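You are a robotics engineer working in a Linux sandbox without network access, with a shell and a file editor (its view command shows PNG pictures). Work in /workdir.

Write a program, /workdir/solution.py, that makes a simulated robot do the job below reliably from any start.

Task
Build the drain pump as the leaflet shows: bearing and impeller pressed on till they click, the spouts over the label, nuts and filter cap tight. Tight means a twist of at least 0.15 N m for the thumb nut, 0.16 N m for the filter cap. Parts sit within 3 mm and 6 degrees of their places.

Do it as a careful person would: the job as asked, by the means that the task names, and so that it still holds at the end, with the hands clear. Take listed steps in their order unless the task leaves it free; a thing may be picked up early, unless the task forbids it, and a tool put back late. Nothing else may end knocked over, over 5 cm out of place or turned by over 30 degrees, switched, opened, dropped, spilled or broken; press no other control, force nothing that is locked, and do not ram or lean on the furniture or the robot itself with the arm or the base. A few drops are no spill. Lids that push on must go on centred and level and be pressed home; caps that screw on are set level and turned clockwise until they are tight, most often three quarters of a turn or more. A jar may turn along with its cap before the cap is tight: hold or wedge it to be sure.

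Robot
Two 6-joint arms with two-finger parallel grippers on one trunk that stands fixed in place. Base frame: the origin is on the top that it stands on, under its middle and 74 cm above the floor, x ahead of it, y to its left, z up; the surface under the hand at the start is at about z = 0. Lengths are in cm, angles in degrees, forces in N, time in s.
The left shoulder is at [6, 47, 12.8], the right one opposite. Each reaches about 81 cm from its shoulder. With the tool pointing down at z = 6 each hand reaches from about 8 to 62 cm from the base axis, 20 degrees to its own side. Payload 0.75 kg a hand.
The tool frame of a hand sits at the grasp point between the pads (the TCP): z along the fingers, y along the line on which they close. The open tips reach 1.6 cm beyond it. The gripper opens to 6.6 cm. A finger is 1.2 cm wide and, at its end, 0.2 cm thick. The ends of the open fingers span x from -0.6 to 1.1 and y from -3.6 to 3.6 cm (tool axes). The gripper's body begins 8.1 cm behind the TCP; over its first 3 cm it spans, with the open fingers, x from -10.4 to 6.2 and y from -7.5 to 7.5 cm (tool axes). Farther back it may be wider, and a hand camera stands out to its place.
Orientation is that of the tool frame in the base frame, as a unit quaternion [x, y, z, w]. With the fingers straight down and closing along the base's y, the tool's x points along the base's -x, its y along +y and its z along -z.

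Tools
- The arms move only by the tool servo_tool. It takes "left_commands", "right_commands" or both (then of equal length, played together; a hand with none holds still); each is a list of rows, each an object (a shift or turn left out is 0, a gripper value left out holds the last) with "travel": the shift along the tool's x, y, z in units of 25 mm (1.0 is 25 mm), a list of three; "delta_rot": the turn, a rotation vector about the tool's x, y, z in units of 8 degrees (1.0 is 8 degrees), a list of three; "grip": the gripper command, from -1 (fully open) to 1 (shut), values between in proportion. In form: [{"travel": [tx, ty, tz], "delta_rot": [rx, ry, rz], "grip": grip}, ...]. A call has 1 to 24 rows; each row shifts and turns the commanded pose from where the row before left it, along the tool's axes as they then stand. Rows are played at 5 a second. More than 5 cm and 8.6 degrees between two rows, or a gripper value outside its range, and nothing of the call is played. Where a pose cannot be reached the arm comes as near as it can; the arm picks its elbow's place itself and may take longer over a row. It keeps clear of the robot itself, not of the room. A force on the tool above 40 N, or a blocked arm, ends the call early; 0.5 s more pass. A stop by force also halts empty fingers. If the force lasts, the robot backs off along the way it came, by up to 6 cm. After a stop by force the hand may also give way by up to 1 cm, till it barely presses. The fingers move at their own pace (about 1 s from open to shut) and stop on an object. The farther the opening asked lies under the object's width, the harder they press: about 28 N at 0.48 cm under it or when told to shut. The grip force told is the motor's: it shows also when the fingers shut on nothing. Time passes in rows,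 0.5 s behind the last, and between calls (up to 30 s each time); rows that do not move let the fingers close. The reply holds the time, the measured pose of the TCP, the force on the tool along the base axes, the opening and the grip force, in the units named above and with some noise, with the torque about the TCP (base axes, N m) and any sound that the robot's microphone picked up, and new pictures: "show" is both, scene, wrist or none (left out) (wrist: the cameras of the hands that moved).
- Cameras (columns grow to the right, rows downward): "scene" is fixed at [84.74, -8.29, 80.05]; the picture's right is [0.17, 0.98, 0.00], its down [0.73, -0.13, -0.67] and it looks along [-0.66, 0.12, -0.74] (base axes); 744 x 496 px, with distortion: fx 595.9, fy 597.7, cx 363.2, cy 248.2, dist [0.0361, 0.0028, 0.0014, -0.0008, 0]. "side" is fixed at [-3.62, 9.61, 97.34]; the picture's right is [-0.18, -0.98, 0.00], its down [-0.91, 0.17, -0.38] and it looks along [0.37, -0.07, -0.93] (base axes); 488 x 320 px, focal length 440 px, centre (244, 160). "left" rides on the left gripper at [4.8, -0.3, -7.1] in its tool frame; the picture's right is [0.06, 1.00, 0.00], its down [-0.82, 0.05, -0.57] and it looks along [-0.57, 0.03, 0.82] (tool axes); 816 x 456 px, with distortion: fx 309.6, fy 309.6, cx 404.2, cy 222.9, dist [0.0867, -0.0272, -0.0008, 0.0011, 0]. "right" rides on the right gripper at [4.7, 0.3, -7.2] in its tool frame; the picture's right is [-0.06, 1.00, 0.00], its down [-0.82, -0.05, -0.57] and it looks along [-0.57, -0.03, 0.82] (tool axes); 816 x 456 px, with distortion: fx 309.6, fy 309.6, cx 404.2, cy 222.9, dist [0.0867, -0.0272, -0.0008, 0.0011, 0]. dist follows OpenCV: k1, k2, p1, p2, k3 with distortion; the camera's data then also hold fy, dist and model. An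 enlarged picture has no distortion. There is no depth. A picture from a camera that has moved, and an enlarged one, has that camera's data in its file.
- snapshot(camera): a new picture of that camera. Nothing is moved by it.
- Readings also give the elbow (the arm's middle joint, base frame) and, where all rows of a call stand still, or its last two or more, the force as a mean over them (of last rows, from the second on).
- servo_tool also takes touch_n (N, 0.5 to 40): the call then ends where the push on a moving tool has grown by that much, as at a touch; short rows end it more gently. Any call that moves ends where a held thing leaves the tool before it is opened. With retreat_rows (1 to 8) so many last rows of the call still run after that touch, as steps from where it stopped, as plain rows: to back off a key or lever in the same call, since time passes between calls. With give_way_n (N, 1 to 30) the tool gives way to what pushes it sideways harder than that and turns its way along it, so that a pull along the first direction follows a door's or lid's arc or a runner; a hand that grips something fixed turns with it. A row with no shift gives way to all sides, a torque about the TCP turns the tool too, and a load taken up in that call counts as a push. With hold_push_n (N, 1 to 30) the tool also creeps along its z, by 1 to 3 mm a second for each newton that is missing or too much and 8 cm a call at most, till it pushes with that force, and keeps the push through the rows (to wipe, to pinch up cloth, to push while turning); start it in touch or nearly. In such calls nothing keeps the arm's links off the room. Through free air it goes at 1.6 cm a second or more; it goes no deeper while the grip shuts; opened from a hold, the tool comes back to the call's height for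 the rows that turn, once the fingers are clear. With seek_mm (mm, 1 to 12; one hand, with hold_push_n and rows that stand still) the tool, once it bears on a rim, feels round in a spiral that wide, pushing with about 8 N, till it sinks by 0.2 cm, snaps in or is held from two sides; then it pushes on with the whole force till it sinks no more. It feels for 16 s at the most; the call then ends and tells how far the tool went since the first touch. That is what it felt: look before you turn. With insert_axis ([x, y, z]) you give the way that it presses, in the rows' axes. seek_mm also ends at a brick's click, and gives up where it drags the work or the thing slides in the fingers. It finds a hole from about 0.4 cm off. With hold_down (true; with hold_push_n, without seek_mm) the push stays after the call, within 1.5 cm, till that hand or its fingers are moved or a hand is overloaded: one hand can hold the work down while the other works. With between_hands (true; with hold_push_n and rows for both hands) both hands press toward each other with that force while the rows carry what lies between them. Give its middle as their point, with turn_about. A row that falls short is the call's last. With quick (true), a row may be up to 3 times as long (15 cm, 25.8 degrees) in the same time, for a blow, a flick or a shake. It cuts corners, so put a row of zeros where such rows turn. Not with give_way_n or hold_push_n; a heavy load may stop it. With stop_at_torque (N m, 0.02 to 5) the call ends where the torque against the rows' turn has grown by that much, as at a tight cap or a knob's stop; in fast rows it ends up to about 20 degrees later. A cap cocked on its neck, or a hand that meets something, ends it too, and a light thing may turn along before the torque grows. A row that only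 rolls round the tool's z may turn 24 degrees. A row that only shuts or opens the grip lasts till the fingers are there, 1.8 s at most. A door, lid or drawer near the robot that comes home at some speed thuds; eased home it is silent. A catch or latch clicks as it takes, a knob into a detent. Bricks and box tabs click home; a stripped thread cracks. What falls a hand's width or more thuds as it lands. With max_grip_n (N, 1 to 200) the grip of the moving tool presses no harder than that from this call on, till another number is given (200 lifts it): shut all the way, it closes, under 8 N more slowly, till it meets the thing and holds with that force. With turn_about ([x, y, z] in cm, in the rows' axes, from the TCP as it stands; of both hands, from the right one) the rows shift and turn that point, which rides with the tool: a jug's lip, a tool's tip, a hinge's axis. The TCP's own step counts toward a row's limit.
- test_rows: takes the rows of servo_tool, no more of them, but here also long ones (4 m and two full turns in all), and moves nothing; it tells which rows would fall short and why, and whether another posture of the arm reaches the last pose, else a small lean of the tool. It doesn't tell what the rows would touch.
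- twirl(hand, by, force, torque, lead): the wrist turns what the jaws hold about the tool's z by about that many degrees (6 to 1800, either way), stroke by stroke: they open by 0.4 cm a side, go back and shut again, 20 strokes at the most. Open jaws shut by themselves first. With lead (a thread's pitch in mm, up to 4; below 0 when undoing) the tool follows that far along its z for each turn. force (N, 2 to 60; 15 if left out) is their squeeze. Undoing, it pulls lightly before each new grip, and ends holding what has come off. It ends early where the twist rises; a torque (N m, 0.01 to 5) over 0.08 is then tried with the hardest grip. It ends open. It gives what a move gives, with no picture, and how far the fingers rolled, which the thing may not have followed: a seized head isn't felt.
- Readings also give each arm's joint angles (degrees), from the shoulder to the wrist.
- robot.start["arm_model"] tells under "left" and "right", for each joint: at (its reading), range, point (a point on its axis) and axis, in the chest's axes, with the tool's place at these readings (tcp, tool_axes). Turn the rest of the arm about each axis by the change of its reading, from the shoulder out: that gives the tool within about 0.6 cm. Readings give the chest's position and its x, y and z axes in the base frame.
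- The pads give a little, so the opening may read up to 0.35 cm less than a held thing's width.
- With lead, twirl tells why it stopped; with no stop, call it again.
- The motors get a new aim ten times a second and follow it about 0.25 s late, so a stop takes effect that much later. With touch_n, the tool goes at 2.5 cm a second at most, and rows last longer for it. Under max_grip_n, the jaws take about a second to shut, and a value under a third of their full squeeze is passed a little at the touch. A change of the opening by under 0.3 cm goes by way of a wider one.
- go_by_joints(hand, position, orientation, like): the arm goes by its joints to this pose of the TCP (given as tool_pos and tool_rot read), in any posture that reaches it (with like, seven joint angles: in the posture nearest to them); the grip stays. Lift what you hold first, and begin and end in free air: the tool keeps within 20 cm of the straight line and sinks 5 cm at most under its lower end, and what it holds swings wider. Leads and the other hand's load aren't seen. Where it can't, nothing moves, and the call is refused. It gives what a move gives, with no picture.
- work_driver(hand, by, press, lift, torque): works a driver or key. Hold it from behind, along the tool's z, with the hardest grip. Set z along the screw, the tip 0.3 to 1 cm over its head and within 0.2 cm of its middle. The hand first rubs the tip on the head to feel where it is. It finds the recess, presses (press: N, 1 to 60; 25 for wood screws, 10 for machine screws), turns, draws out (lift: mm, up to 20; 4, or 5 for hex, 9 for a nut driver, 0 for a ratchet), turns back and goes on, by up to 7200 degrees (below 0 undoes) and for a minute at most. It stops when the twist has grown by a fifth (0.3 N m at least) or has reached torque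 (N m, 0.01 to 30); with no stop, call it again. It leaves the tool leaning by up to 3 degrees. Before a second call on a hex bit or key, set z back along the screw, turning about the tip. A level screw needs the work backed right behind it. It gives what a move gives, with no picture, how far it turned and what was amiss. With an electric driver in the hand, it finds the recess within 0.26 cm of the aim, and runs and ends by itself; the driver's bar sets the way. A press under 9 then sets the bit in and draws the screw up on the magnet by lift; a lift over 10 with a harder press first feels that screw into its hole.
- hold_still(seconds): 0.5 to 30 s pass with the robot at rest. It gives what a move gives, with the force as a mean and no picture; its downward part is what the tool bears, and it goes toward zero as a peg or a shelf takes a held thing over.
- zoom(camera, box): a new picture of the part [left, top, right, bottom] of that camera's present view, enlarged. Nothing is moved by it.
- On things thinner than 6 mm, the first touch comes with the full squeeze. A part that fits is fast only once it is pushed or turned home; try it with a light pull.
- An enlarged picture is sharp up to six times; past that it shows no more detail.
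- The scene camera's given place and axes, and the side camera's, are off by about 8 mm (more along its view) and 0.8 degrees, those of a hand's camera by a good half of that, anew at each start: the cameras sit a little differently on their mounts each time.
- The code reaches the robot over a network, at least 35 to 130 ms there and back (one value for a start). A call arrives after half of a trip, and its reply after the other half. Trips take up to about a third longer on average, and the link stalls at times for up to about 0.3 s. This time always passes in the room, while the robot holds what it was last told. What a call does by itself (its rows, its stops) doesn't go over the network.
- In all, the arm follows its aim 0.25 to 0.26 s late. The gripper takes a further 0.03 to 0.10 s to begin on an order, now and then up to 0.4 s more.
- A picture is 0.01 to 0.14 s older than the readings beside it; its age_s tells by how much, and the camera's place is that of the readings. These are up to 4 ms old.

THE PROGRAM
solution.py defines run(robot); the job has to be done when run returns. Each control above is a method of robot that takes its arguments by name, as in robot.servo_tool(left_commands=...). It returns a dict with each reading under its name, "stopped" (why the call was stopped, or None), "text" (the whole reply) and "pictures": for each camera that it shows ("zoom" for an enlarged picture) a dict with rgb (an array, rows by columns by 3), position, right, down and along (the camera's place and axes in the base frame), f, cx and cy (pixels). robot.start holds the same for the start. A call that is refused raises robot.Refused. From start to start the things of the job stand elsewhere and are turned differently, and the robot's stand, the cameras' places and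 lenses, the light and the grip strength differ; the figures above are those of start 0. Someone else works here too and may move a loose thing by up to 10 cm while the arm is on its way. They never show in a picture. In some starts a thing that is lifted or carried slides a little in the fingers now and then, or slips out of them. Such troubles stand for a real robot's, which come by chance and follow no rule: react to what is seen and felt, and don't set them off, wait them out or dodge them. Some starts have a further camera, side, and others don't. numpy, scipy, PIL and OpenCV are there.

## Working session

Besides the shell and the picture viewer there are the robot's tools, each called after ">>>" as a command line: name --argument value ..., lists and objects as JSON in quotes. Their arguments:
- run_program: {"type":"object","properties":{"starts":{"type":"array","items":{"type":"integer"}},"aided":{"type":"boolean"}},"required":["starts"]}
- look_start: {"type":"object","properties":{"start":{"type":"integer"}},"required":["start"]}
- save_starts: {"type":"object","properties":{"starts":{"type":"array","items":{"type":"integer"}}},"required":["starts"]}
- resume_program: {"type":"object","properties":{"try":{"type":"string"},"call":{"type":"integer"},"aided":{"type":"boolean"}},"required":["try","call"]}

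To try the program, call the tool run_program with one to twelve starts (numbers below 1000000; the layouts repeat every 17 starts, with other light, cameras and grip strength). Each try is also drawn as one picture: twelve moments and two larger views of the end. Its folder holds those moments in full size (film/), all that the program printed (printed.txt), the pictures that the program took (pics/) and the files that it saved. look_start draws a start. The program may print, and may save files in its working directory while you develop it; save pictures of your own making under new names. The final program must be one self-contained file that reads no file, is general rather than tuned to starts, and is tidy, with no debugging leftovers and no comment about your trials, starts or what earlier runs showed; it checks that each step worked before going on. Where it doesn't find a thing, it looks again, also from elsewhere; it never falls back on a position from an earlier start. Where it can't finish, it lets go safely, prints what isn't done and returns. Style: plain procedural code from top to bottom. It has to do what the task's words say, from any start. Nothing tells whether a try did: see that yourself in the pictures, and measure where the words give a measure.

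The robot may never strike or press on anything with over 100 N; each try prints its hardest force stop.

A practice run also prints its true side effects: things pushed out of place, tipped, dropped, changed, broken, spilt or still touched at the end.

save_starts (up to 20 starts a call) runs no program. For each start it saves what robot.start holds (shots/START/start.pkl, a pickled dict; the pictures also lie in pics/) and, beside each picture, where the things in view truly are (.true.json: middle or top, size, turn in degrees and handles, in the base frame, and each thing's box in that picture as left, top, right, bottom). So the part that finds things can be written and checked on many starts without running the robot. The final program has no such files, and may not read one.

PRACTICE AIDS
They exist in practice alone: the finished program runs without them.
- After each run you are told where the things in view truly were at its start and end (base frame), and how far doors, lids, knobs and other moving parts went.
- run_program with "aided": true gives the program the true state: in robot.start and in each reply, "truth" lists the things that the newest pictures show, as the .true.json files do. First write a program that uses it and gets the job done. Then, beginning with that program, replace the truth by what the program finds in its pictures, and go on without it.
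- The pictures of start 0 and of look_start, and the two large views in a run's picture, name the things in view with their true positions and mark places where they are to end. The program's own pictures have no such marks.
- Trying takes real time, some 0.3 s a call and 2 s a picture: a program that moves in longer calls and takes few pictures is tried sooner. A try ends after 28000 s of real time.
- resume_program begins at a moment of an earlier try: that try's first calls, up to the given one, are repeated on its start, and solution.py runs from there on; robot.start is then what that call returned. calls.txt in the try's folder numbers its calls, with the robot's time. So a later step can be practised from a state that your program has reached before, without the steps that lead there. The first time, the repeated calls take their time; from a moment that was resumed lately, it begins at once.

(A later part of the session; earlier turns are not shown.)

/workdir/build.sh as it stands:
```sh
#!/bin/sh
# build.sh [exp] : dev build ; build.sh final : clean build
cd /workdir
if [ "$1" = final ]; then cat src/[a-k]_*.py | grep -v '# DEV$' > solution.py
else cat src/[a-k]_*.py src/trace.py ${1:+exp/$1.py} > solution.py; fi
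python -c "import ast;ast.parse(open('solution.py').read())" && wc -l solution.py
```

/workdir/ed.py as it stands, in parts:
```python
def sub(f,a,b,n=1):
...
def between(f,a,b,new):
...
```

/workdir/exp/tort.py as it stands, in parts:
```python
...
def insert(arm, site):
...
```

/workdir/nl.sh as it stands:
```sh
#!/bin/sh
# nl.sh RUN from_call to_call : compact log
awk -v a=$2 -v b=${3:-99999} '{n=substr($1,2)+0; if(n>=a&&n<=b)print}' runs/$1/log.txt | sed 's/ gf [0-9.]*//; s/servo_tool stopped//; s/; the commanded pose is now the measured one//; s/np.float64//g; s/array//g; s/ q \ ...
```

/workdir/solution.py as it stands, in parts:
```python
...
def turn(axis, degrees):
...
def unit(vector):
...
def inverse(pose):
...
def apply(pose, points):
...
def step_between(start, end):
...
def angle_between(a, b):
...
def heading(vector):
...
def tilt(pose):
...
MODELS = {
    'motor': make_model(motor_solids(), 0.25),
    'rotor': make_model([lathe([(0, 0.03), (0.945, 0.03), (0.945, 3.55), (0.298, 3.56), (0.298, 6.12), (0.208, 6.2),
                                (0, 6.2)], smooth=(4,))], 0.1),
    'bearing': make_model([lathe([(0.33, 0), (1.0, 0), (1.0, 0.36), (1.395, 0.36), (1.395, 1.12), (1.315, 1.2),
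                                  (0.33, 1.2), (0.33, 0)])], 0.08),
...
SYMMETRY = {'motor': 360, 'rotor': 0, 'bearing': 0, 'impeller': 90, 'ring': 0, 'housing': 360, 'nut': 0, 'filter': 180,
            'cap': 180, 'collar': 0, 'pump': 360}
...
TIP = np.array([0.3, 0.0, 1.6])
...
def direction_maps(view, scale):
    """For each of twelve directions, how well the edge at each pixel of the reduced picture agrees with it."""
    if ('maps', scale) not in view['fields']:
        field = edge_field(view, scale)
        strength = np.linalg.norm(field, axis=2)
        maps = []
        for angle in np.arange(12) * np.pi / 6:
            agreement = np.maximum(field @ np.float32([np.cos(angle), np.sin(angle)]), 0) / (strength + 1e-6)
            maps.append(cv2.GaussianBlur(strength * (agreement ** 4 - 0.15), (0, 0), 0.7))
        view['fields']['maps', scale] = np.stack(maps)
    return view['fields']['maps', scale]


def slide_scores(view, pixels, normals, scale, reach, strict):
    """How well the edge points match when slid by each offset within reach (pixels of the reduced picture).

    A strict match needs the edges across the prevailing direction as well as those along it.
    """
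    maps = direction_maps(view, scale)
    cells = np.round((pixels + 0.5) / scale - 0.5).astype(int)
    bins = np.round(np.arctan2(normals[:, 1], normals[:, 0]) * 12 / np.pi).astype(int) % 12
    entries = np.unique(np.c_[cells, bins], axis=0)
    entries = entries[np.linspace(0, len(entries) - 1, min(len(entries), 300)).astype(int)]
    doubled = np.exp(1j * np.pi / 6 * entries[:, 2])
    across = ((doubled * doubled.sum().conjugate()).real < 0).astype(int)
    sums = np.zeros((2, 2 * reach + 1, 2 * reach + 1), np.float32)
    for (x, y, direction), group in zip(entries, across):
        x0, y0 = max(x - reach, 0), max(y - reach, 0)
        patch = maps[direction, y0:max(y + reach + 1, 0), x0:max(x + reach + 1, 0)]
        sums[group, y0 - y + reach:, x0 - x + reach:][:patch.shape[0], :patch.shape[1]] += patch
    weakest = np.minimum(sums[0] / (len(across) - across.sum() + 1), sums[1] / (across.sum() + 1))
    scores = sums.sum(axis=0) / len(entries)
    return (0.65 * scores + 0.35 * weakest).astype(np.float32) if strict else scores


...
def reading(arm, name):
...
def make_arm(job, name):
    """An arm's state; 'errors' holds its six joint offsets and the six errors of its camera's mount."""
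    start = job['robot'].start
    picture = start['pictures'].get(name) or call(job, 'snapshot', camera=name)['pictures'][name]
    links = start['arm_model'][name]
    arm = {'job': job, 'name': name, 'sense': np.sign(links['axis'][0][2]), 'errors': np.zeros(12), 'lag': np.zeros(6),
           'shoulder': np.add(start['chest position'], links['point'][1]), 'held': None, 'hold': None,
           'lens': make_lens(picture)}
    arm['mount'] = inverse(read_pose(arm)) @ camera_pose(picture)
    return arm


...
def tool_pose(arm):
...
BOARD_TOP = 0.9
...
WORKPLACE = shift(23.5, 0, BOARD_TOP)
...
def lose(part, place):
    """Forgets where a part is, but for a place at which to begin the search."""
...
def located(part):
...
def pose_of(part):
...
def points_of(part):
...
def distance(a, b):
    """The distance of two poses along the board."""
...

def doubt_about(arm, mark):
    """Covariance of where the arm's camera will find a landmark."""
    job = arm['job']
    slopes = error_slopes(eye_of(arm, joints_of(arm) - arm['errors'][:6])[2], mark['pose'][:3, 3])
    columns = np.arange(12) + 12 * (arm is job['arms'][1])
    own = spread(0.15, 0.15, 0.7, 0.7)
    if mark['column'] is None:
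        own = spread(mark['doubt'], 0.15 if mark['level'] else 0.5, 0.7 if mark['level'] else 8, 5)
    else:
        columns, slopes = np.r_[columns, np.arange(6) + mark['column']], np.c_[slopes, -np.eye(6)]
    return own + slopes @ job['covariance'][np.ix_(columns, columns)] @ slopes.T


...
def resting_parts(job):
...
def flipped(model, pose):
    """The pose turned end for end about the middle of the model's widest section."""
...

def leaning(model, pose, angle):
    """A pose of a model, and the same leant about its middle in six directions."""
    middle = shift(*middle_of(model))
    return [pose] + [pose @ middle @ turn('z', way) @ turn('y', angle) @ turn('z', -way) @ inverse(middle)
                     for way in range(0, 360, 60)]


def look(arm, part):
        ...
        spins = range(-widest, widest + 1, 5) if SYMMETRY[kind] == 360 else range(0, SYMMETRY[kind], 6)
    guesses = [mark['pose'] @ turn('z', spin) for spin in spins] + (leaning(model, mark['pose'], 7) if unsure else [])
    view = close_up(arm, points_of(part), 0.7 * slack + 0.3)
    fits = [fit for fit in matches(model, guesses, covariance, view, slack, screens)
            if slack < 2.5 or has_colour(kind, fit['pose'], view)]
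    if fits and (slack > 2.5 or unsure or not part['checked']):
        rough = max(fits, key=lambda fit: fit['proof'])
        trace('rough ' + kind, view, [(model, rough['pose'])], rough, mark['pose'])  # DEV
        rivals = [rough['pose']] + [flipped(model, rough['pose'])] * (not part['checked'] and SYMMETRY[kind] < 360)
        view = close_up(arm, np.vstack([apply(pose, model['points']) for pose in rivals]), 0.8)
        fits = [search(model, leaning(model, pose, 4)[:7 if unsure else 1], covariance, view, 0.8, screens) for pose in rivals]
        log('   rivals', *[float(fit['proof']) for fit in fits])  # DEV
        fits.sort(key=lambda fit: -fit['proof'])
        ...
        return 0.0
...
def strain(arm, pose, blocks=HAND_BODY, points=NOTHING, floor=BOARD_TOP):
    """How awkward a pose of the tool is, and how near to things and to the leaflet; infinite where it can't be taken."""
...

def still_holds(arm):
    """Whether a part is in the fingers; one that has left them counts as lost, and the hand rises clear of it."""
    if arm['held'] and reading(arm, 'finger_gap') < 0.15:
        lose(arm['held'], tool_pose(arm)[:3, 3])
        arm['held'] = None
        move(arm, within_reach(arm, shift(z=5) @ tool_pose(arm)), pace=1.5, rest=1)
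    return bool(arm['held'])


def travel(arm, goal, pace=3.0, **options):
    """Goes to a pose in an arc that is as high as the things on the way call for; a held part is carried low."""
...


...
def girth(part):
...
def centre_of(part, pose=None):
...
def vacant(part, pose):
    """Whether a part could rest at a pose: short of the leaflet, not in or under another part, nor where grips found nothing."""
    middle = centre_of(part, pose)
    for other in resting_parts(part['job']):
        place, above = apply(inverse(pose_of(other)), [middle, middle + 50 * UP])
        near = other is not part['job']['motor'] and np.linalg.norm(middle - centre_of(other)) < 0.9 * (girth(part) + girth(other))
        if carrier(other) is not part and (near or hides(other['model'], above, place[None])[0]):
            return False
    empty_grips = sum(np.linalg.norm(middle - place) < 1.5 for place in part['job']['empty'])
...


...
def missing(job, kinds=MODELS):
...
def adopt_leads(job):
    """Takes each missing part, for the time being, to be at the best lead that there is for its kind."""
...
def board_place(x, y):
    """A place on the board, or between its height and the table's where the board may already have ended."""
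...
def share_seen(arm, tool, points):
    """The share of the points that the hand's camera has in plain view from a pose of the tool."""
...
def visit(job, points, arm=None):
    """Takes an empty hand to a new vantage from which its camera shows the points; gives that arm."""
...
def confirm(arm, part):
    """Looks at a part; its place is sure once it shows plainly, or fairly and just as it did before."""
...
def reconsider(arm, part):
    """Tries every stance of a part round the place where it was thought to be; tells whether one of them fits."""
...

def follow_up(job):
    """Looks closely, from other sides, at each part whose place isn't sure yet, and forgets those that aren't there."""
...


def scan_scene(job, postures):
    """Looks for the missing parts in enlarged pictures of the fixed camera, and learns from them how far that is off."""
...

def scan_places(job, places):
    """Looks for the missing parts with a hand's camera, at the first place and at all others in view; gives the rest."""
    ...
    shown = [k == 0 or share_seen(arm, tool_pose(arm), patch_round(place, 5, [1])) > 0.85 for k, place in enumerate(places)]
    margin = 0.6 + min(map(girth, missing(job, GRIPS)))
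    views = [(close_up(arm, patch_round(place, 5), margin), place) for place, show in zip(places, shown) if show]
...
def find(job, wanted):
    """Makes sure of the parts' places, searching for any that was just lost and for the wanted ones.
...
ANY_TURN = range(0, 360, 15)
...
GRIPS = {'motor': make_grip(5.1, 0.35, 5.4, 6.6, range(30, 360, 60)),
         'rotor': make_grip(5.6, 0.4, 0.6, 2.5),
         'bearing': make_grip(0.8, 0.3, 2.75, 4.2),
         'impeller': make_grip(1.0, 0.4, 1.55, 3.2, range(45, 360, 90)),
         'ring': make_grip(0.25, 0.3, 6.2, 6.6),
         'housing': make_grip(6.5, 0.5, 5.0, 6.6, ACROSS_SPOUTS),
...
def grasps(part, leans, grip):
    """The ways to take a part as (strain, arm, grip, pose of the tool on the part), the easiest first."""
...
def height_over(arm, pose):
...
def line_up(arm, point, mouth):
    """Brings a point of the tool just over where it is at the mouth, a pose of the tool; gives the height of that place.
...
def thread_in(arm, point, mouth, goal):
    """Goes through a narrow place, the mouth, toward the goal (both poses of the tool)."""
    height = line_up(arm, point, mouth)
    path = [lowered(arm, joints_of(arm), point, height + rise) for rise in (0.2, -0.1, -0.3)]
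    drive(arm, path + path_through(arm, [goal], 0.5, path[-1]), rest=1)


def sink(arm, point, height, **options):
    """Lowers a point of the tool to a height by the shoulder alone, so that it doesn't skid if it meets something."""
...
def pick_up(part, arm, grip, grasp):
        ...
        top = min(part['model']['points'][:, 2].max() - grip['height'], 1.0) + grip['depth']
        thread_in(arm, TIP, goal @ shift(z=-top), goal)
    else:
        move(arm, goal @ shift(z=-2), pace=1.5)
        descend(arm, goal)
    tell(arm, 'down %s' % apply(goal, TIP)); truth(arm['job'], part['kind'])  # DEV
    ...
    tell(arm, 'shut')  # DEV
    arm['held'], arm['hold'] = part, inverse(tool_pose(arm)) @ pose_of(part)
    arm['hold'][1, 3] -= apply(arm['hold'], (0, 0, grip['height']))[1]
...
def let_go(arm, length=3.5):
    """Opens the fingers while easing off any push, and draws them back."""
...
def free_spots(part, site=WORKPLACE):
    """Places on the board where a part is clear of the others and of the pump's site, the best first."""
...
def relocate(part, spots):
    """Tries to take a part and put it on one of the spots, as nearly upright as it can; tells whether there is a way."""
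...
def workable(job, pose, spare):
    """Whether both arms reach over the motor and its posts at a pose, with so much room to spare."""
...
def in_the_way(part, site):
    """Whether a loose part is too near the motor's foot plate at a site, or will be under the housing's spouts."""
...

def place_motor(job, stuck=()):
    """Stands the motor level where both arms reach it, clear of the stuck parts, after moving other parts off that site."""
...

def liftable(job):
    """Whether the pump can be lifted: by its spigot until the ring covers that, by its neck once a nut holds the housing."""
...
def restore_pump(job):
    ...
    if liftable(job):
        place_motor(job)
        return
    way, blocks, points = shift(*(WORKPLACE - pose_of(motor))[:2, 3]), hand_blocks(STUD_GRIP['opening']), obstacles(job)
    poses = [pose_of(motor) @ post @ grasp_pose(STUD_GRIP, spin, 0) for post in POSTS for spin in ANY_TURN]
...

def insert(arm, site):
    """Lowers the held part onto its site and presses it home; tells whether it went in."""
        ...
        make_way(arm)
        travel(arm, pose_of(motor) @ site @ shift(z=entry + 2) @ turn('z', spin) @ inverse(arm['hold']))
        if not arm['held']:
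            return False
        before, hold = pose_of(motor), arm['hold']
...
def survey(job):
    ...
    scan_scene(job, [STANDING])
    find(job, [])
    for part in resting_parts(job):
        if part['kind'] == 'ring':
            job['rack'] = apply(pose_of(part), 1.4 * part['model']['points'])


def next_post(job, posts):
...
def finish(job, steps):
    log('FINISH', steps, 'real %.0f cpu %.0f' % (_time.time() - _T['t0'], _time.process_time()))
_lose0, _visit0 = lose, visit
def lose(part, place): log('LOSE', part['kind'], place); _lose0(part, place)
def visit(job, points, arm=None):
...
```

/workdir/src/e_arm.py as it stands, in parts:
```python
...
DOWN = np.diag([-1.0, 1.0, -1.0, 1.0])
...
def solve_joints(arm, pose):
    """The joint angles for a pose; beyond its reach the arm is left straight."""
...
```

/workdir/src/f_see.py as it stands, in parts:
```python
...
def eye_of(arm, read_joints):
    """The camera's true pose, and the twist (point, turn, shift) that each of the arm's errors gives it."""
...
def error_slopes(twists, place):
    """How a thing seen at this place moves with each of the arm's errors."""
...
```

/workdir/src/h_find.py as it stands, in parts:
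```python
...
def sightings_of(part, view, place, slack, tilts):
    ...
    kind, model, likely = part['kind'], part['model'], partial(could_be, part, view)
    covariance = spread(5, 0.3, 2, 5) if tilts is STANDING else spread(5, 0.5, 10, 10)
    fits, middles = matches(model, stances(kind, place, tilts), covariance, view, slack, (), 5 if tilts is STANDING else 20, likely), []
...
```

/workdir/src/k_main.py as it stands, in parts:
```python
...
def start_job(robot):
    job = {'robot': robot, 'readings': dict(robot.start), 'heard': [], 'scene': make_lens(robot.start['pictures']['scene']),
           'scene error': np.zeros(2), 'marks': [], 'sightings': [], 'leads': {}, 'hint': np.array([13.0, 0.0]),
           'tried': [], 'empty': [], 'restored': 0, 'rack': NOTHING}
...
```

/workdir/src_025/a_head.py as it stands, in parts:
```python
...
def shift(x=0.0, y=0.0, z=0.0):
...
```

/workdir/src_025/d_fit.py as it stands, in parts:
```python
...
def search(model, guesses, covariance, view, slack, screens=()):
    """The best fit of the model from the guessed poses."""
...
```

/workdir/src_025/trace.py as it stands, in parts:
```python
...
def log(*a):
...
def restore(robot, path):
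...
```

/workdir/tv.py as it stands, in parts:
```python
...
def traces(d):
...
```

```bash
cd /workdir; W=170 ./nl.sh 026_start174 180 232 | grep -v "cell\|rivals\|rough" | head -60;  W=170 ./nl.sh 026_start174 280 312 | grep -v "cell\|rivals" | head -40
```

```text
[181 273s] trimmed [33.92 27.37 2.13] left [33.97 27.26 2.64] axis [-0.34 0.12] gap 6.59 F [2.8, -1.1, 1.7] T [-0.06, 0.02, -0.02] q6 4.4
[182 275s] down [33.92 27.37 1.65] left [33.99 27.41 1.86] axis [-0.01 -0.09] gap 6.59 F [5.9, -4.8, -1.6] T [0.11, 0.03, 0.05] q6 3.3
[183 276s] shut left [34.04 27.5 1.87] axis [-0.2 0.07] gap 5.98 F [5.3, -5.0, 0.3] T [0.0, 0.08, 0.0] q6 3.1
[185 280s] ! in row 10 (left hand): the held thing left the tool ['heard: thud']
[186 280s] #099 held ring s=0.14 p=0.11 n=168 [26.54 8.26 11.24] tilt 3.9 d [-0.28 -0.78 0.34 3.04 -0.42 -0.09]
[186 280s] #100 held ring s=0.14 p=0.10 n=145 [26.32 7.94 11.51] tilt 18.8 d [-0.5 -1.1 0.62 17.59 3.44 -0.78]
[188 280s] #102 motor s=0.61 p=0.59 n=319 [23.18 0.11 0.87] tilt 0.4 d [ 0.04 0.08 -0.03 0.23 -0.3 0.09]
[196 290s] trimmed [23.18 0.11 6.3 ] left [23.79 0.19 7.56] axis [-1.17 0.61] gap 0.00 F [11.6, 2.4, 28.0] T [0.08, -0.11, -0.05] q6 -7.9
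[197 292s] neared 1.26 left [23.78 0.2 7.55] axis [-1.24 0.53] gap 0.00 F [6.9, 15.4, 30.4] T [-0.05, -0.41, -0.09] q6 -7.9
[198 293s] ! in row 4 (left hand): the force on the tool passed its limit at 40 N (the readings are from after the stop) []
[198 293s] entered 1.35 left [23.79 0.08 7.64] axis [-1.16 0.45] gap 0.00 F [1.4, -4.2, 2.5] T [-0.08, 0.01, -0.01] q6 
[198 293s] LOSE ring [23.83 -0.23 9.41]
[201 295s] #104 motor s=0.77 p=0.78 n=611 [23.06 -0.06 0.89] tilt 0.1 d [-0.13 -0.18 -0.01 0.01 0.02 -0.16]
[202 295s] #105 fitted ring s=0.24 p=0.23 n=226 [23.45 -0.16 6.35] tilt 0.7 d [ 0.4 -0.09 0.86 0.23 -0.65 -0.09]
[202 295s] #106 fitted ring s=0.33 p=0.21 n=145 [22.94 -0.52 5.91] tilt 17.9 d [-0.12 -0.46 0.42 -6.9 16.52 0.29]
[203 298s] VISIT left [23.05 -0.07 5.74] [21.83 6.85 18.97]
[205 298s] #108 motor s=0.76 p=0.78 n=1036 [23.11 -0.09 0.85] tilt 0.2 d [ 0.06 -0.03 -0.05 -0.04 -0.21 0.04]
[206 298s] #109 fitted ring s=0.28 p=0.28 n=165 [23.13 -0.27 5.35] tilt 1.0 d [ 0.03 -0.2 -0.13 -0.86 -0.36 -0.13]
[206 298s] #110 fitted ring s=0.32 p=0.28 n=174 [23.51 0.26 5.66] tilt 16.0 d [ 0.41 0.33 0.18 12.76 -9.64 -0.39]
[206 298s] MISFIT ring felt False seen None
[206 298s] LOSE ring [23.1 -0.07 5.48]
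[207 302s] VISIT left [23.1 -0.07 1.9 ] [13.91 7.61 17.73]
[212 302s] #116 lead ring s=0.88 p=0.71 n=179 [27.12 9.91 0.82] tilt 1.6
[213 311s] VISIT left [27.12 9.9 1.07] [21.79 14.45 17.33]
[215 311s] #118 ring s=0.86 p=0.87 n=278 [27.03 9.88 1.35] tilt 179.9 d [ -0.1 -0.03 0.52 -56.05 -169.87 -1.74]
[216 311s] #119 collar s=0.84 p=0.84 n=234 [24.62 23.24 1.1 ] tilt 0.8 d [-0. -0.05 0.2 0.55 -0.62 -0.26]
[217 311s] #120 nut s=0.83 p=0.85 n=306 [22.42 13.13 0.96] tilt 0.3 d [ 0. -0. 0.07 -0.02 0.3 0.27]
[217 311s] FIT ring left lean 0.00
[219 316s] #121 ring s=0.82 p=0.86 n=272 [27.06 9.9 0.91] tilt 0.1 d [ 0.05 0.04 0.06 -0.07 -0.01 -0.05]
[222 320s] trimmed [27.03 9.9 1.36] left [27.05 9.85 1.97] axis [-0.28 0.27] gap 6.57 F [-4.2, 5.7, -0.7] T [-0.02, 0.03, -0.03] q6 72.1
[223 322s] down [27.03 9.9 0.88] left [27.07 9.71 1.3 ] axis [-0.3 0.63] gap 6.57 F [3.6, -6.5, -1.5] T [0.0, 0.05, 0.05] q6 71.9
[224 323s] MISSED left [27.01 9.83 1.29] axis [-0.16 0.41] gap 0.00 F [1.0, -1.8, -1.3] T [-0.07, 0.02, 0.03] q6 71.9
[227 331s] VISIT left [27.03 9.9 1.18] [23.48 15.87 17.63]
[229 331s] #123 ring s=0.87 p=0.86 n=277 [27.18 10.5 0.86] tilt 0.2 d [ 0.15 0.6 -0.07 -0.05 -0.09 0.01]
[230 331s] #124 nut s=0.84 p=0.86 n=304 [22.44 13.17 0.96] tilt 0.5 d [-0. 0.03 0.07 0.04 0.49 6.71]
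[230 331s] FIT ring left lean 0.00
[232 337s] #125 ring s=0.86 p=0.86 n=274 [27.15 10.59 0.89] tilt 0.2 d [-0.02 0.09 0.03 0.19 0.08 -0.05]
[280 419s] down [28.81 -3.23 7.04] right [28.93 -3.32 7.03] axis [ 2.38 -0.72] gap 6.59 F [1.0, 1.9, 2.8] T [-0.07, 0.08, -0.02] q6 -18.6
[281 420s] shut right [28.91 -3.32 7. ] axis [ 2.38 -0.72] gap 4.87 F [1.0, 1.6, 5.7] T [0.04, 0.07, -0.06] q6 -18.6
[284 426s] #142 held housing s=0.73 p=0.74 n=415 [23.65 0.82 9.26] tilt 2.5 d [ 0.12 0.01 0.01 0.28 -1.95 -2.55]
[285 426s] #143 rough motor s=0.15 p=0.12 n=151 [23.79 -0.02 0.95] tilt 0.5 d [ 0.39 -0.71 0.05 0.23 -0.43 0.51]
[286 426s] #144 motor s=0.23 p=0.13 n=146 [24.54 -0.21 1.02] tilt 0.4 d [ 1.14 -0.91 0.12 -0.13 -0.38 0.21]
[287 426s] #145 rough motor s=0.07 p=0.05 n=123 [30.48 1.78 0.8 ] tilt 0.3 d [ 7.08 1.08 -0.09 0.25 -0.16 -28.25]
[288 426s] #146 motor s=0.12 p=0.05 n=105 [30.25 0.47 0.78] tilt 2.0 d [ 6.86 -0.22 -0.12 1.94 -0.65 -23.85]
[288 426s] LOSE motor [23.4 0.7 0.89]
[290 435s] VISIT left [23.4 0.7 1.9] [21.3 12.51 17.19]
[296 435s] #153 lead motor s=0.66 p=0.67 n=1059 [23.39 0.69 0.91] tilt 0.3
[297 440s] VISIT left [23.28 0.7 4.14] [17.83 5.21 18.17]
[298 440s] #154 rough motor s=0.74 p=0.77 n=1019 [23.41 0.63 0.88] tilt 0.2 d [ 0.02 -0.06 -0.02 -0.19 0.02 -0.08]
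[299 440s] #155 motor s=0.73 p=0.76 n=1019 [23.4 0.63 0.89] tilt 0.1 d [ 0.01 -0.06 -0.01 -0.19 0.11 -0.07]
[300 440s] #156 nut s=0.86 p=0.87 n=302 [22.43 13.1 0.95] tilt 0.5 d [-0.03 -0.05 0.06 0.31 0.37 -1.33]
[303 450s] #157 held housing s=0.74 p=0.74 n=425 [23.86 0.56 8.21] tilt 3.6 d [ 0.27 0.05 -0.08 0.46 -2.43 -0.5 ]
[304 450s] #158 rough motor s=0.28 p=0.25 n=176 [21.2 0.74 1. ] tilt 0.6 d [-2.2 0.11 0.1 0.51 -0.17 1.64]
[305 450s] #159 motor s=0.29 p=0.26 n=178 [21.13 0.78 0.96] tilt 0.3 d [-2.27 0.15 0.06 0.29 0.06 1.16]
[306 450s] #160 rough motor s=0.08 p=0.04 n=101 [29.66 0.82 1.02] tilt 1.1 d [ 6.26 0.19 0.12 -0.9 0.59 2.4 ]
[307 450s] #161 motor s=0.16 p=0.07 n=76 [28.56 1.09 1.25] tilt 1.5 d [ 5.16 0.46 0.35 -1.51 0.24 -2.02]
[307 450s] LOSE motor [23.4 0.63 0.9 ]
[309 459s] VISIT left [23.4 0.63 1.9 ] [21.3 12.67 17.01]
```

```bash
cd /workdir; python - <<'E'
from tv import *
T=traces('runs/026_start174'); print([ (n,T[n]['gap']) for n in (99,100,101,102)])
E
sed -n '183,199p' runs/026_start174/calls.txt; W=170 ./nl.sh 026_start174 343 376 | grep -v "cell\|rivals"; grep -n "VISIT right" -A12 runs/026_start174/log.txt | grep "VISIT\|#" | grep -v "rough\|cell" | sed 's/  */ /g' | cut -c1-140 | head -40; C=2 S=.7 python tv.py 026_start174 143 158 142 159
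```

```text
[(99, 1.32), (100, 1.32), (101, 1.32), (102, 1.32)]
183 276.0 s servo_tool
184 277.4 s servo_tool
185 279.9 s servo_tool
186 280.0 s zoom
187 280.3 s zoom
188 280.7 s zoom
189 283.7 s servo_tool
190 284.7 s servo_tool
191 285.6 s servo_tool
192 286.6 s servo_tool
193 287.6 s servo_tool
194 288.5 s servo_tool
195 289.5 s servo_tool
196 290.5 s servo_tool
197 291.8 s servo_tool
198 293.1 s servo_tool
199 294.8 s servo_tool
[343 495s] #189 motor s=0.11 p=0.11 n=182 [25.89 0.28 1.08] tilt 2.2 d [ 2.5 -0.37 0.18 -0.93 1.99 22.78]
[343 495s] LOSE motor [23.38 0.65 0.9 ]
[345 505s] VISIT left [23.38 0.65 1.9 ] [21.23 12.57 17.08]
[351 505s] #196 lead motor s=0.65 p=0.66 n=1058 [23.4 0.7 0.92] tilt 0.3
[352 509s] VISIT left [23.3 0.7 4.16] [17.77 5.22 18.22]
[353 509s] #197 rough motor s=0.74 p=0.77 n=1018 [23.41 0.66 0.87] tilt 0.2 d [ 0.01 -0.04 -0.05 -0.16 0.09 -0.09]
[354 509s] #198 motor s=0.73 p=0.76 n=1017 [23.4 0.66 0.87] tilt 0.1 d [-0. -0.04 -0.05 -0.16 0.13 -0.07]
[355 509s] #199 nut s=0.85 p=0.87 n=302 [22.45 13.12 0.94] tilt 0.6 d [-0.02 -0.02 0.06 0.35 0.37 0.58]
[358 518s] #200 held housing s=0.75 p=0.75 n=427 [23.64 0.63 8.04] tilt 1.7 d [-0.01 -0.01 -0. -0.09 0.05 -0. ]
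[359 518s] #201 rough motor s=0.27 p=0.24 n=207 [21.17 0.76 0.94] tilt 0.2 d [-2.22 0.1 0.04 -0.13 0.18 0.96]
[360 518s] #202 motor s=0.54 p=0.47 n=209 [19.96 1.09 0.97] tilt 0.9 d [-3.44 0.42 0.08 0.77 0.42 1.25]
[362 522s] #203 held housing s=0.73 p=0.74 n=427 [20.33 0.84 8.95] tilt 0.3 d [ 0. 0. -0. 0.01 -0. -0.02]
[363 522s] #204 rough motor s=0.77 p=0.64 n=160 [19.95 1.15 0.98] tilt 0.3 d [-0.01 0.06 0. -0.96 -0.13 0.02]
[364 522s] #205 motor s=0.79 p=0.66 n=159 [19.95 1.14 0.98] tilt 0.2 d [-0.01 0.05 0. -0.91 -0.18 -0.01]
[366 526s] trimmed [19.97 1.16 7.18] right [19.96 1.12 7.6 ] axis [0.38 0.32] gap 4.85 F [-4.5, -10.6, -3.2] T [0.08, -0.02, -0.12] q6 53.7
[367 527s] neared 0.10 right [19.96 1. 7.28] axis [0.65 0.78] gap 4.85 F [-4.6, -9.3, -2.7] T [-0.12, -0.07, -0.09] q6 53.3
[368 528s] entered -0.75 right [19.94 1.05 6.44] axis [1.02 1.43] gap 4.85 F [-4.6, -10.7, -3.2] T [0.07, 0.03, -0.1] q6 53.4
[370 531s] pressed 0.11 right [19.97 1.07 5.66] axis [1.02 1.42] gap 4.85 F [-1.8, -3.7, 8.1] T [0.31, 0.19, -0.07] q6 53.2
[373 534s] #206 rough motor s=0.82 p=0.82 n=216 [19.97 1.13 1. ] tilt 0.3 d [ 0.02 -0.01 0.03 0.02 0.03 0.07]
[374 534s] #207 motor s=0.81 p=0.81 n=216 [19.97 1.12 1. ] tilt 0.3 d [ 0.03 -0.02 0.03 0.01 0.04 0.08]
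[375 534s] #208 fitted housing s=0.82 p=0.83 n=422 [20.06 1.13 5.54] tilt 0.2 d [ 0.07 -0.01 -0.02 0.02 -0.12 -0.04]
[375 534s] MISFIT housing felt True seen (([-0.01, 0.07, -0.02]), (0.1))
[375 534s] CHECKPOINT nut real 1148 cpu 168
[375 534s] SHOVE [ 8. -5. 0.]
26:[27 34s] VISIT right [ 37.63 -10.29 3.96] [ 31.69 -20.65 17.73]
29-[29 34s] #024 housing s=0.86 p=0.87 n=673 [39.92 -8.72 0.36] tilt 6.6 d [ 1.95 0.53 0.01 -3.73 -5.15 3.86]
30-[31 49s] VISIT left [32.24 25.02 1.34] [26.35 35.5 17.23]
33-[33 49s] #026 ring s=0.84 p=0.84 n=271 [34.03 27.54 1.62] tilt 0.1 d [ 1.8 2.53 0.52 0.96 -0.74 -0.03]
36-[35 49s] #028 bearing s=0.88 p=0.60 n=121 [37.73 34.64 0.92] tilt 0.6 d [ 1.61 3.33 0.19 2.19 -0.03 1.23]
37-[36 54s] VISIT left [20.8 42.98 2.67] [15.58 38.56 17.94]
61:[55 71s] VISIT right [ 26.85 -25.91 1.38] [ 20.97 -36.15 17.57]
64-[57 71s] #045 nut s=0.83 p=0.83 n=301 [ 26.19 -23.41 0.99] tilt 1.1 d [-0.61 2.5 0.48 -0.57 -2.24 -0.85]
65:[58 75s] VISIT right [13. 0. 1.6] [ 11.17 -11.98 16.98]
71:[64 107s] VISIT right [23. -5. 1.9] [ 17.16 -15.19 17.76]
75-[67 107s] #054 lead cap s=0.56 p=0.56 n=198 [ 34.01 -29.05 4.51] tilt 178.1
76:[68 129s] VISIT right [ 33.95 -29. 2.62] [ 27.11 -31.38 17.63]
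79-[70 129s] #056 cap s=0.58 p=0.56 n=317 [ 34.7 -29.4 3.58] tilt 179.4 d [ 0.69 -0.36 -0.94 -2.26 -1.39 -78.26]
80-[71 129s] #057 nut s=0.78 p=0.82 n=300 [ 26.39 -23.47 0.98] tilt 0.4 d [ 0.01 -0.1 0.08 -0.41 -0.15 0.02]
81-[72 129s] #058 anew cap s=0.75 p=0.76 n=444 [ 34.68 -29.49 0.86] tilt 0.5
82:[73 138s] VISIT right [ 34.69 -29.46 2.75] [ 28.87 -39.94 17.9 ]
85-[75 138s] #060 cap s=0.78 p=0.76 n=435 [ 34.77 -29.36 0.84] tilt 0.2 d [ 0.08 0.13 -0.02 0.02 -1.02 -179.77]
89-[77 145s] #061 nut s=0.77 p=0.78 n=296 [21.57 1.56 0.89] tilt 0.5 d [ 0.07 0.02 -0.01 0.45 -0.27 0.8 ]
285:[268 404s] VISIT right [31.6 -3.23 1.9 ] [ 29.43 -15.06 17.68]
291-[273 404s] #138 lead housing s=0.78 p=0.81 n=676 [28.45 -3.12 1.1 ] tilt 2.9
292:[274 412s] VISIT right [27.9 -4.06 4.71] [ 22.04 -14.58 18.52]
295-[276 412s] #140 housing s=0.81 p=0.83 n=607 [28.43 -3.16 1.09] tilt 3.0 d [-0.02 -0.03 -0.01 -0.03 0.09 0. ]
297-[278 416s] #141 housing s=0.82 p=0.84 n=414 [28.54 -3.15 1.09] tilt 2.8 d [0.06 0. 0.02 0.06 0.07 0.08]
301-[284 426s] #142 held housing s=0.73 p=0.74 n=415 [23.65 0.82 9.26] tilt 2.5 d [ 0.12 0.01 0.01 0.28 -1.95 -2.55]
304-[286 426s] #144 motor s=0.23 p=0.13 n=146 [24.54 -0.21 1.02] tilt 0.4 d [ 1.14 -0.91 0.12 -0.13 -0.38 0.21]
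407:[382 551s] VISIT right [27.48 -3.72 6.29] [23.93 -9.75 19.19]
410-[384 551s] #210 pump s=0.72 p=0.76 n=875 [27.44 -3.04 0.94] tilt 0.4 d [-0.54 0.84 -0.06 0.42 -0.06 -4.27]
413-[387 559s] #211 nut s=0.80 p=0.83 n=302 [22.59 32.5 0.99] tilt 0.1 d [-0.05 0.03 0.09 0.06 -0.1 -0.76]
428:[399 580s] VISIT right [19.97 1.12 1.6 ] [ 17.75 -11.01 16.86]
434:[405 612s] VISIT right [13. 5. 1.6] [14.28 -1.81 17.53]
438-[418 612s] #225 lead pump s=0.51 p=0.58 n=1083 [30.31 -3.27 -0.09] tilt 0.5
439:[419 661s] VISIT right [29.86 -3.05 5.2 ] [ 20.57 -10.58 18.59]
442-[421 661s] #227 pump s=0.71 p=0.74 n=996 [27.46 -3.08 0.96] tilt 0.3 d [-2.85 0.19 1.05 0.41 -0.34 2.49]
443-[422 661s] #228 cap s=0.67 p=0.67 n=362 [ 35.04 -29.29 1.02] tilt 0.4 d [ 0.22 0.12 0.12 -0.33 -0.25 0.5 ]
444-[423 661s] #229 nut s=0.81 p=0.83 n=300 [ 26.51 -23.22 1.13] tilt 0.7 d [-0.03 0.04 0.21 -0.46 0.43 -1.13]
445-[426 671s] #230 held nut s=0.76 p=0.78 n=242 [26.26 2.63 11.32] tilt 1.5 d [-0. 0.01 -0.27 0.03 -0. -0.01]
448-[428 671s] #232 pump s=0.74 p=0.72 n=318 [30.87 -3.76 0.9 ] tilt 0.2 d [ 3.5 -0.77 -0.01 -0.07 -0.35 -0.84]
449-[429 671s] #233 held nut s=0.78 p=0.79 n=242 [26.28 2.67 11.25] tilt 1.6 d [-0. -0. 0. -0.05 0.04 0.01]
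450-[431 676s] #234 held nut s=0.82 p=0.81 n=242 [22.36 32.34 3.11] tilt 1.0 d [-0.01 0. -0. -0.04 0.04 -0. ]
```

View /workdir/pics/m.png

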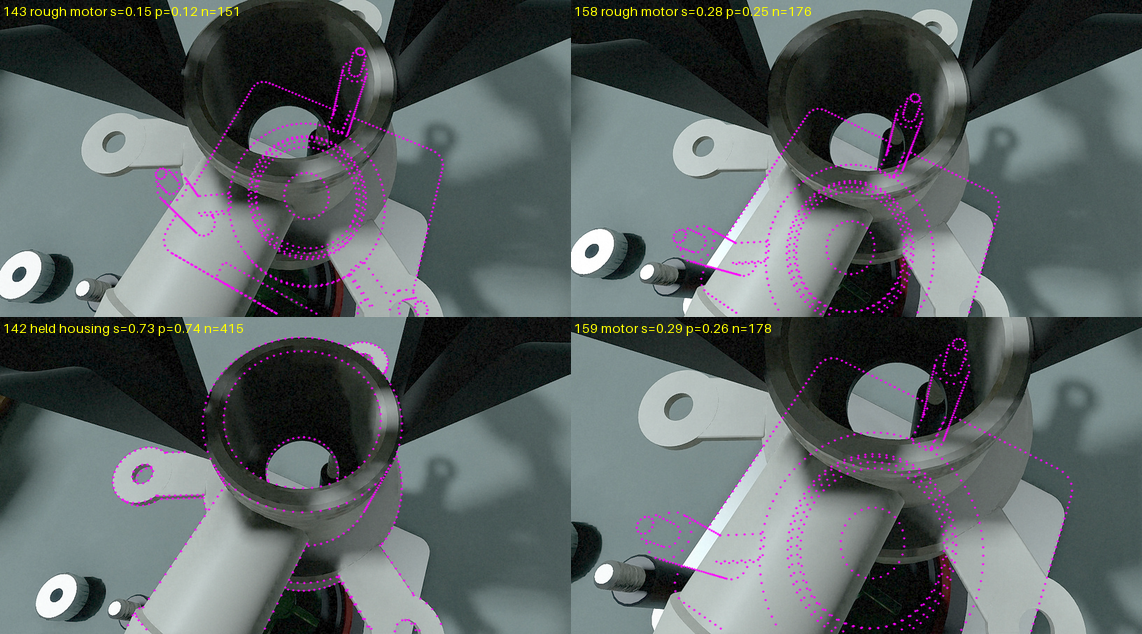

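```bash
cd /workdir; cat > /tmp/s.py <<'E'
import sys,glob,re; sys.path.insert(0,'.')
from rc import *
class R: pass
for run in sorted(glob.glob('runs/02[56]_start*')):
    o=[]
    for st in ('motor','rotor','housing'):
        f=glob.glob(run+'/ck_%s_*.pkl'%st)
        if not f: continue
        job=restore(R(),f[0])
        sh=sum(len({a['name'] for a,_,m,*_ in job['sightings'] if m is mk})==2 for mk in job['marks'])
        S=[]
        for k,arm in enumerate(job['arms']):
            q=solve_joints(arm,shift(23,0,12)@DOWN); s=np.zeros((6,24)); s[:,12*k:12*k+12]=error_slopes(eye_of(arm,q-arm['errors'][:6])[2],np.array([23,0,1.])); S.append(s)
        d=S[0]-S[1]; C=d@job['covariance'][:24,:24]@d.T
        o.append((sh,round(float(np.sqrt(np.linalg.eigvalsh(C[:3,:3])[-1])),1)))
    L=open(run+'/log.txt').read()
    if 'CHECKPOINT ring' not in L: continue
    r=L[L.index('CHECKPOINT ring'):L.index('CHECKPOINT housing')]; r=r[r.index('FIT ring'):]
    ev=[]
    for l in r.splitlines():
        m=re.search(r'down \[(.*?)\] \w+ \[(.*?)\]',l)
        if m: ev.append('d%.2f'%(float(m[2].split()[2])-float(m[1].split()[2])))
        m=re.search(r'(entered|sought|pressed) (\S+)',l)
        if m: ev.append(m[1][0]+m[2])
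        if 'MISSED' in l: ev.append('MISS')
        if 'left the tool' in l: ev.append('SLIP')
    print(run[5:],o,' '.join(ev))
E
python /tmp/s.py; grep -h "left the tool" runs/02[356]_start*/log.txt | sed 's/^\[[0-9 s]*\] *//' | cut -c1-120 | sort | uniq -c | sort -rn | head -20
```

```text
025_start51 [(1, 0.4), (2, 0.1), (2, 0.1)] d0.02 e-0.40 p0.30 d0.05 d0.19 e-0.14 s-0.75 p0.05
025_start52 [(2, 0.2), (4, 0.1), (4, 0.1)] d0.03 e-0.36 p0.15
025_start53 [(3, 0.4), (4, 0.1), (4, 0.1)] d0.05 e0.03 s-0.75 p0.06
025_start54 [(2, 0.2), (5, 0.1), (5, 0.1)] d0.08 e-0.37 p0.07
025_start55 [(0, 1.7), (0, 1.7), (0, 1.7)] d0.14 e-0.13 s-0.78 p0.03
025_start56 [(1, 0.7), (2, 0.1), (3, 0.1)] d0.08 e-0.18 s-0.81 p-0.01
025_start57 [(4, 0.1), (5, 0.1), (5, 0.1)] d0.10 e-0.16 s-0.77 p0.03
025_start58 [(0, 1.8), (2, 0.2), (2, 0.1)] d0.15 e-0.77 p0.03
025_start59 [(1, 0.7), (3, 0.1), (3, 0.1)] d0.06 e-0.16 p0.02
025_start60 [(0, 1.8), (6, 0.1), (6, 0.1)] d0.02 e-0.59 p0.02
025_start61 [(0, 1.8), (4, 0.1), (4, 0.1)] d0.17 e-0.23 p0.33 d0.35 d0.09 e-0.32 p-0.03
025_start62 [(0, 1.8), (1, 0.6), (1, 0.2)] d0.22 e-0.06 s-0.85 p-0.04
026_start170 [(1, 0.4), (2, 0.2), (2, 0.1)] d0.15 e-0.19 s-0.85 p-0.04
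026_start171 [(1, 0.4), (4, 0.1), (5, 0.1)] d0.15 e-0.18 s-0.81 p-0.00
026_start172 [(0, 1.7), (0, 1.7), (0, 1.7)] d0.17 e-0.56 p0.03
026_start173 [(1, 0.2), (4, 0.1), (5, 0.1)] d0.52 MISS d0.42 e-0.12 s-0.79 p-0.00
026_start174 [(0, 1.7), (0, 1.7), (0, 1.7)] d0.21 SLIP e1.35 d0.42 MISS d0.02 e-0.35 s-0.84 p-0.04
026_start175 [(0, 1.8), (1, 0.2), (2, 0.1)] d0.10 e-0.62 p0.01
026_start177 [(0, 1.8), (2, 0.1), (4, 0.1)] d0.05 d-0.12 d0.12 e-0.19 s-0.71 p0.01
026_start178 [(1, 0.3), (7, 0.1), (72, 0.0)] d0.25 e-0.22 s-0.84 p-0.04
026_start180 [(0, 1.8), (2, 0.2), (3, 0.1)] d0.01 e-0.15 s-0.74 p0.08
026_start181 [(3, 0.1), (4, 0.1), (4, 0.1)] d0.02 d-0.05 e-0.28 s-0.79 p0.01
026_start186 [(2, 0.5), (2, 0.4), (6, 0.1)] d0.39 e-0.29 s-0.50 e-0.37 s-0.94 p-0.14
      2 ! servo_tool stopped in row 4 (right hand): the held thing left the tool; the commanded pose is now the measured one []
      1 ! servo_tool stopped in row 3 (left hand): the held thing left the tool; the commanded pose is now the measured one []
      1 ! servo_tool stopped in row 13 (right hand): the held thing left the tool; the commanded pose is now the measured one []
      1 ! servo_tool stopped in row 11 (left hand): the held thing left the tool; the commanded pose is now the measured one []
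      1 ! servo_tool stopped in row 10 (right hand): the held thing left the tool; the commanded pose is now the measured one []
      1 ! servo_tool stopped in row 10 (left hand): the held thing left the tool; the commanded pose is now the measured one []
      1 ! servo_tool stopped in row 10 (left hand): the held thing left the tool; the commanded pose is now the measured one ['h
      1 ! servo_tool stopped in row 1 (right hand): the held thing left the tool; the commanded pose is now the measured one []
```

```bash
cd /workdir; cp -r src src_026; cat ed.py; cat > /tmp/e.py <<'E'
from ed import *
# 8 memory
sub('d_fit', '''"""For each of twelve directions, how well the edge at each pixel of the reduced picture agrees with it."""''',
 '''"""For each of twelve directions, how well (in hundredths) the edge at each pixel of the reduced picture agrees with it."""''')
sub('d_fit', "view['fields']['maps', scale] = np.stack(maps)", "view['fields']['maps', scale] = np.rint(100 * np.stack(maps)).astype(np.int16)")
sub('d_fit', "sums = np.zeros((2, 2 * reach + 1, 2 * reach + 1), np.float32)", "sums = np.zeros((2, 2 * reach + 1, 2 * reach + 1), np.int16)")
sub('d_fit', "    weakest = np.minimum(sums[0] / (len(across)", "    sums = sums.astype(np.float32) / 100\n    weakest = np.minimum(sums[0] / (len(across)")
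# 2 still_holds
between('g_room', "def still_holds(arm):", "def travel(", '''def still_holds(arm):
    """Whether a part is in the fingers; one that has left them counts as lost, and the hand draws back from it."""
    if arm['held'] and reading(arm, 'finger_gap') < max(arm['span'] - 0.8, 0.15):
        lose(arm['held'], tool_pose(arm)[:3, 3])
        let_go(arm, 5)
    return bool(arm['held'])


''')
sub('e_arm', "'held': None, 'hold': None,\n           'lens'", "'held': None, 'hold': None,\n           'span': 0.0, 'lens'")
sub('i_hand', "arm['held'], arm['hold'] = part, inverse(tool_pose(arm)) @ pose_of(part)", "arm['held'], arm['hold'], arm['span'] = part, inverse(tool_pose(arm)) @ pose_of(part), reading(arm, 'finger_gap')")
# 7
sub('i_hand', "        thread_in(arm, TIP, goal @ shift(z=-top), goal)\n", "        thread_in(arm, TIP, goal @ shift(z=-top), goal)\n        if 0.2 < height_over(arm, goal) < 0.8:\n            sink(arm, TIP, apply(goal, TIP)[2])\n")
# 4 rivals
sub('f_see', "def leaning(model", '''def mistakes(kind, pose):
    """The other poses of a part that may be taken for this one: a third of a turn round, or upside down."""
    return [pose @ turn('z', 120), pose @ turn('z', 240)] if SYMMETRY[kind] == 360 else [flipped(MODELS[kind], pose)]


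def leaning(model''')
sub('f_see', "rivals = [rough['pose']] + [flipped(model, rough['pose'])] * (not part['checked'] and SYMMETRY[kind] < 360)",
 "rivals = [rough['pose']] + ([] if part['checked'] else mistakes(kind, rough['pose']))")
# 3 vacant
sub('h_find', '''    """Whether a part could rest at a pose: short of the leaflet, not in or under another part, nor where grips found nothing."""
    middle = centre_of(part, pose)
    for other in resting_parts(part['job']):
''', '''    """Whether a part could rest at a pose: short of the leaflet, not in or under another part, nor where grips found nothing.

    Much smaller parts don't count, since it may have pushed them aside.
    """
    middle = centre_of(part, pose)
    for other in (other for other in resting_parts(part['job']) if girth(other) > 0.55 * girth(part)):
''')
# 1 match arms
between('h_find', "def follow_up(job):", "def scan_scene(", '''def look_round(part, arm=None):
    """Takes a hand to where it sees a part well, and looks at all loose parts in view; gives that arm."""
    arm = visit(part['job'], points_of(part), arm)
    for other in resting_parts(part['job']):
        if other['seat'] is None and share_seen(arm, tool_pose(arm), points_of(other)) > (0.4 if other is part else 0.85):
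            confirm(arm, other)
    return arm


def match_arms(job):
    """Has both hands look at a part near the workplace, so that the arms agree on where things are."""
    parts = [part for part in resting_parts(job) if part['checked']]
    for part in sorted(parts, key=lambda part: distance(pose_of(part), WORKPLACE) - 2 * girth(part))[:4]:
        for arm in job['arms']:
            if not has_seen(arm, part):
                look_round(part, arm)
        if all(has_seen(arm, part) for arm in job['arms']):
            return


def follow_up(job):
    """Looks closely, from other sides, at each part whose place isn't sure yet, and forgets those that aren't there."""
    while part := next((part for part in resting_parts(job) if not part['checked'] and part['kind'] != 'collar'), None):
        for attempt in range(3):
            arm = look_round(part)
            if part['checked'] or attempt == 2 or not reconsider(arm, part):
                break
        if not part['checked']:
            lose(part, pose_of(part)[:3, 3])
            adopt_leads(job)
    job['leads'] = {}


''')
sub('f_see', "def doubt_about(", '''def has_seen(arm, part):
    return any(seer is arm and mark is part['mark'] for seer, _, mark, _, _ in arm['job']['sightings'])


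def doubt_about(''')
sub('h_find', "min(map(girth, missing(job, GRIPS)))", "min(map(girth, missing(job, GRIPS) or missing(job)))")
sub('k_main', '''    find(job, [])
''', '''    find(job, [])
    match_arms(job)
    places = [board_place(WORKPLACE[0, 3], y) for y in (8, -8)]
    while places and missing(job):
        places = scan_places(job, places)
''')
sub('k_main', "                place_motor(job)\n", "                place_motor(job)\n                match_arms(job)\n")
# 5 sites
between('i_hand', "def place_motor(", "def liftable(", '''def motor_sites(job, stuck):
    """The poses at which the motor could be worked on, clear of the collar and the stuck parts, each with how cramped it is."""
    fixed = [part for part in resting_parts(job) if part['kind'] == 'collar'] + list(stuck)
    sites = [shift(x, y, BOARD_TOP) @ turn('z', spin) for x in (23, 24.5, 26) for y in np.arange(-3, 3.1, 0.75) for spin in ANY_TURN]
    return [(site, sum(not workable(job, site, spare) for spare in (0, 1, 2))) for site in sites
            if workable(job, site, -2) and not any(in_the_way(part, site) for part in fixed)]


def place_motor(job, stuck=()):
    """Stands the motor level where both arms reach it, clear of the stuck parts, after moving other parts off that site."""
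    motor, sites = job['motor'], motor_sites(job, stuck)
    for attempt in range(14):
        find(job, [motor])
        pose = pose_of(motor)
        if tilt(pose) > 2:
            sites = [entry for entry in sites if distance(entry[0], pose) > 2 or angle_between(entry[0][:3, 0], pose[:3, 0]) > 10]
        settled = tilt(pose) < 2 and not any(located(part) and in_the_way(part, pose) for part in stuck)
        if not sites or settled and (stuck or workable(job, pose, -2 if attempt else 0)):
            return
        ways = grasps(motor, (0, -10, 10), GRIPS[motor['kind']])[:6]
        costs = [sum(9 if part['kind'] == 'ring' else 1 for part in resting_parts(job) if in_the_way(part, site)) + 2 * cramped
                 + distance(site, WORKPLACE) / 4 + np.linalg.norm(step_between(pose, site)[3:]) / 8
                 + 20 * all(strain(arm, site @ grasp) == np.inf for _, arm, _, grasp in ways) for site, cramped in sites]
        site = sites[int(np.argmin(costs))][0]
        blockers = [part for part in resting_parts(job) if in_the_way(part, site) and part['kind'] != 'collar'][:1]
        log('SITE', site[:2, 3], heading(site[:3, 0]), len(sites), min(costs), [part['kind'] for part in blockers])  # DEV
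        if not (relocate(blockers[0], free_spots(blockers[0], site)) if blockers else relocate(motor, [site])):
            sites = [entry for entry in sites if entry[0] is not site and not any(in_the_way(part, entry[0]) for part in blockers)]


''')
# 6 detour
sub('j_fit', "def insert(arm, site):", '''def skirt_neck(arm, goal):
    """On the way to a pose, carries a nut round the housing's open neck, from which it couldn't be got out again."""
    neck, start, end = (pose[:2, 3] for pose in (pose_of(arm['job']['motor']), tool_pose(arm), goal))
    nearest = start + np.clip((neck - start) @ unit(end - start), 0, np.linalg.norm(end - start)) * unit(end - start)
    if np.linalg.norm(nearest - neck) < 4:
        travel(arm, shift(*neck + 6.5 * unit(nearest - neck) - end, 2) @ goal)


def insert(arm, site):''')
sub('j_fit', '''        travel(arm, pose_of(motor) @ site @ shift(z=entry + 2) @ turn('z', spin) @ inverse(arm['hold']))
        if not arm['held']:
''', '''        above = pose_of(motor) @ site @ shift(z=entry + 2) @ turn('z', spin) @ inverse(arm['hold'])
        if kind == 'nut':
            skirt_neck(arm, above)
        if arm['held']:
            travel(arm, above)
        if not arm['held']:
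''')
sub('j_fit', '''        height = line_up(arm, point, mouth)
        sink(arm, point, height + 0.1)
''', '''        height = line_up(arm, point, mouth)
        if not still_holds(arm):
            return False
        sink(arm, point, height + 0.1)
''')
sub('trace', "log('FINISH', steps,", "import resource; log('FINISH', steps, 'MB', resource.getrusage(0).ru_maxrss // 1024,")
E
PYTHONPATH=. python /tmp/e.py; ./build.sh; python - <<'E'
exec(open('/workdir/solution.py').read())
print({k:round(girth({'model':m}),2) for k,m in MODELS.items()})
E
time python mock.py 8 4 2>&1 | tail -30
```

```text
def sub(f,a,b,n=1):
    f='/workdir/src/'+f+'.py'; s=open(f).read(); assert s.count(a)>=1,(f,a); assert n==0 or s.count(a)==1,('many',f,a); open(f,'w').write(s.replace(a,b))
def between(f,a,b,new):
    f='/workdir/src/'+f+'.py'; s=open(f).read(); i=s.index(a); j=s.index(b,i+1) if b else len(s); open(f,'w').write(s[:i]+new+s[j:])
2140 solution.py
{'motor': np.float64(4.75), 'rotor': np.float64(0.8), 'bearing': np.float64(1.16), 'impeller': np.float64(1.17), 'ring': np.float64(2.94), 'housing': np.float64(4.31), 'nut': np.float64(0.88), 'filter': np.float64(1.76), 'cap': np.float64(2.45), 'collar': np.float64(1.23), 'pump': np.float64(4.58)}
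8  calls 503 t 691 cpu 16 visits 11 reloc ['motor', 'nut'] drags 0 hits {('motor', None): (6, 140, -0.1), ('housing', 'nut'): (4, 385, -0.2)}
4  calls 490 t 714 cpu 22 visits 11 reloc ['nut', 'motor'] drags 0 hits {('motor', None): (6, 137, -0.1), ('housing', 'nut'): (51, 221, -0.3)}
real	0m39.264s
user	0m39.087s
sys	0m0.117s
```

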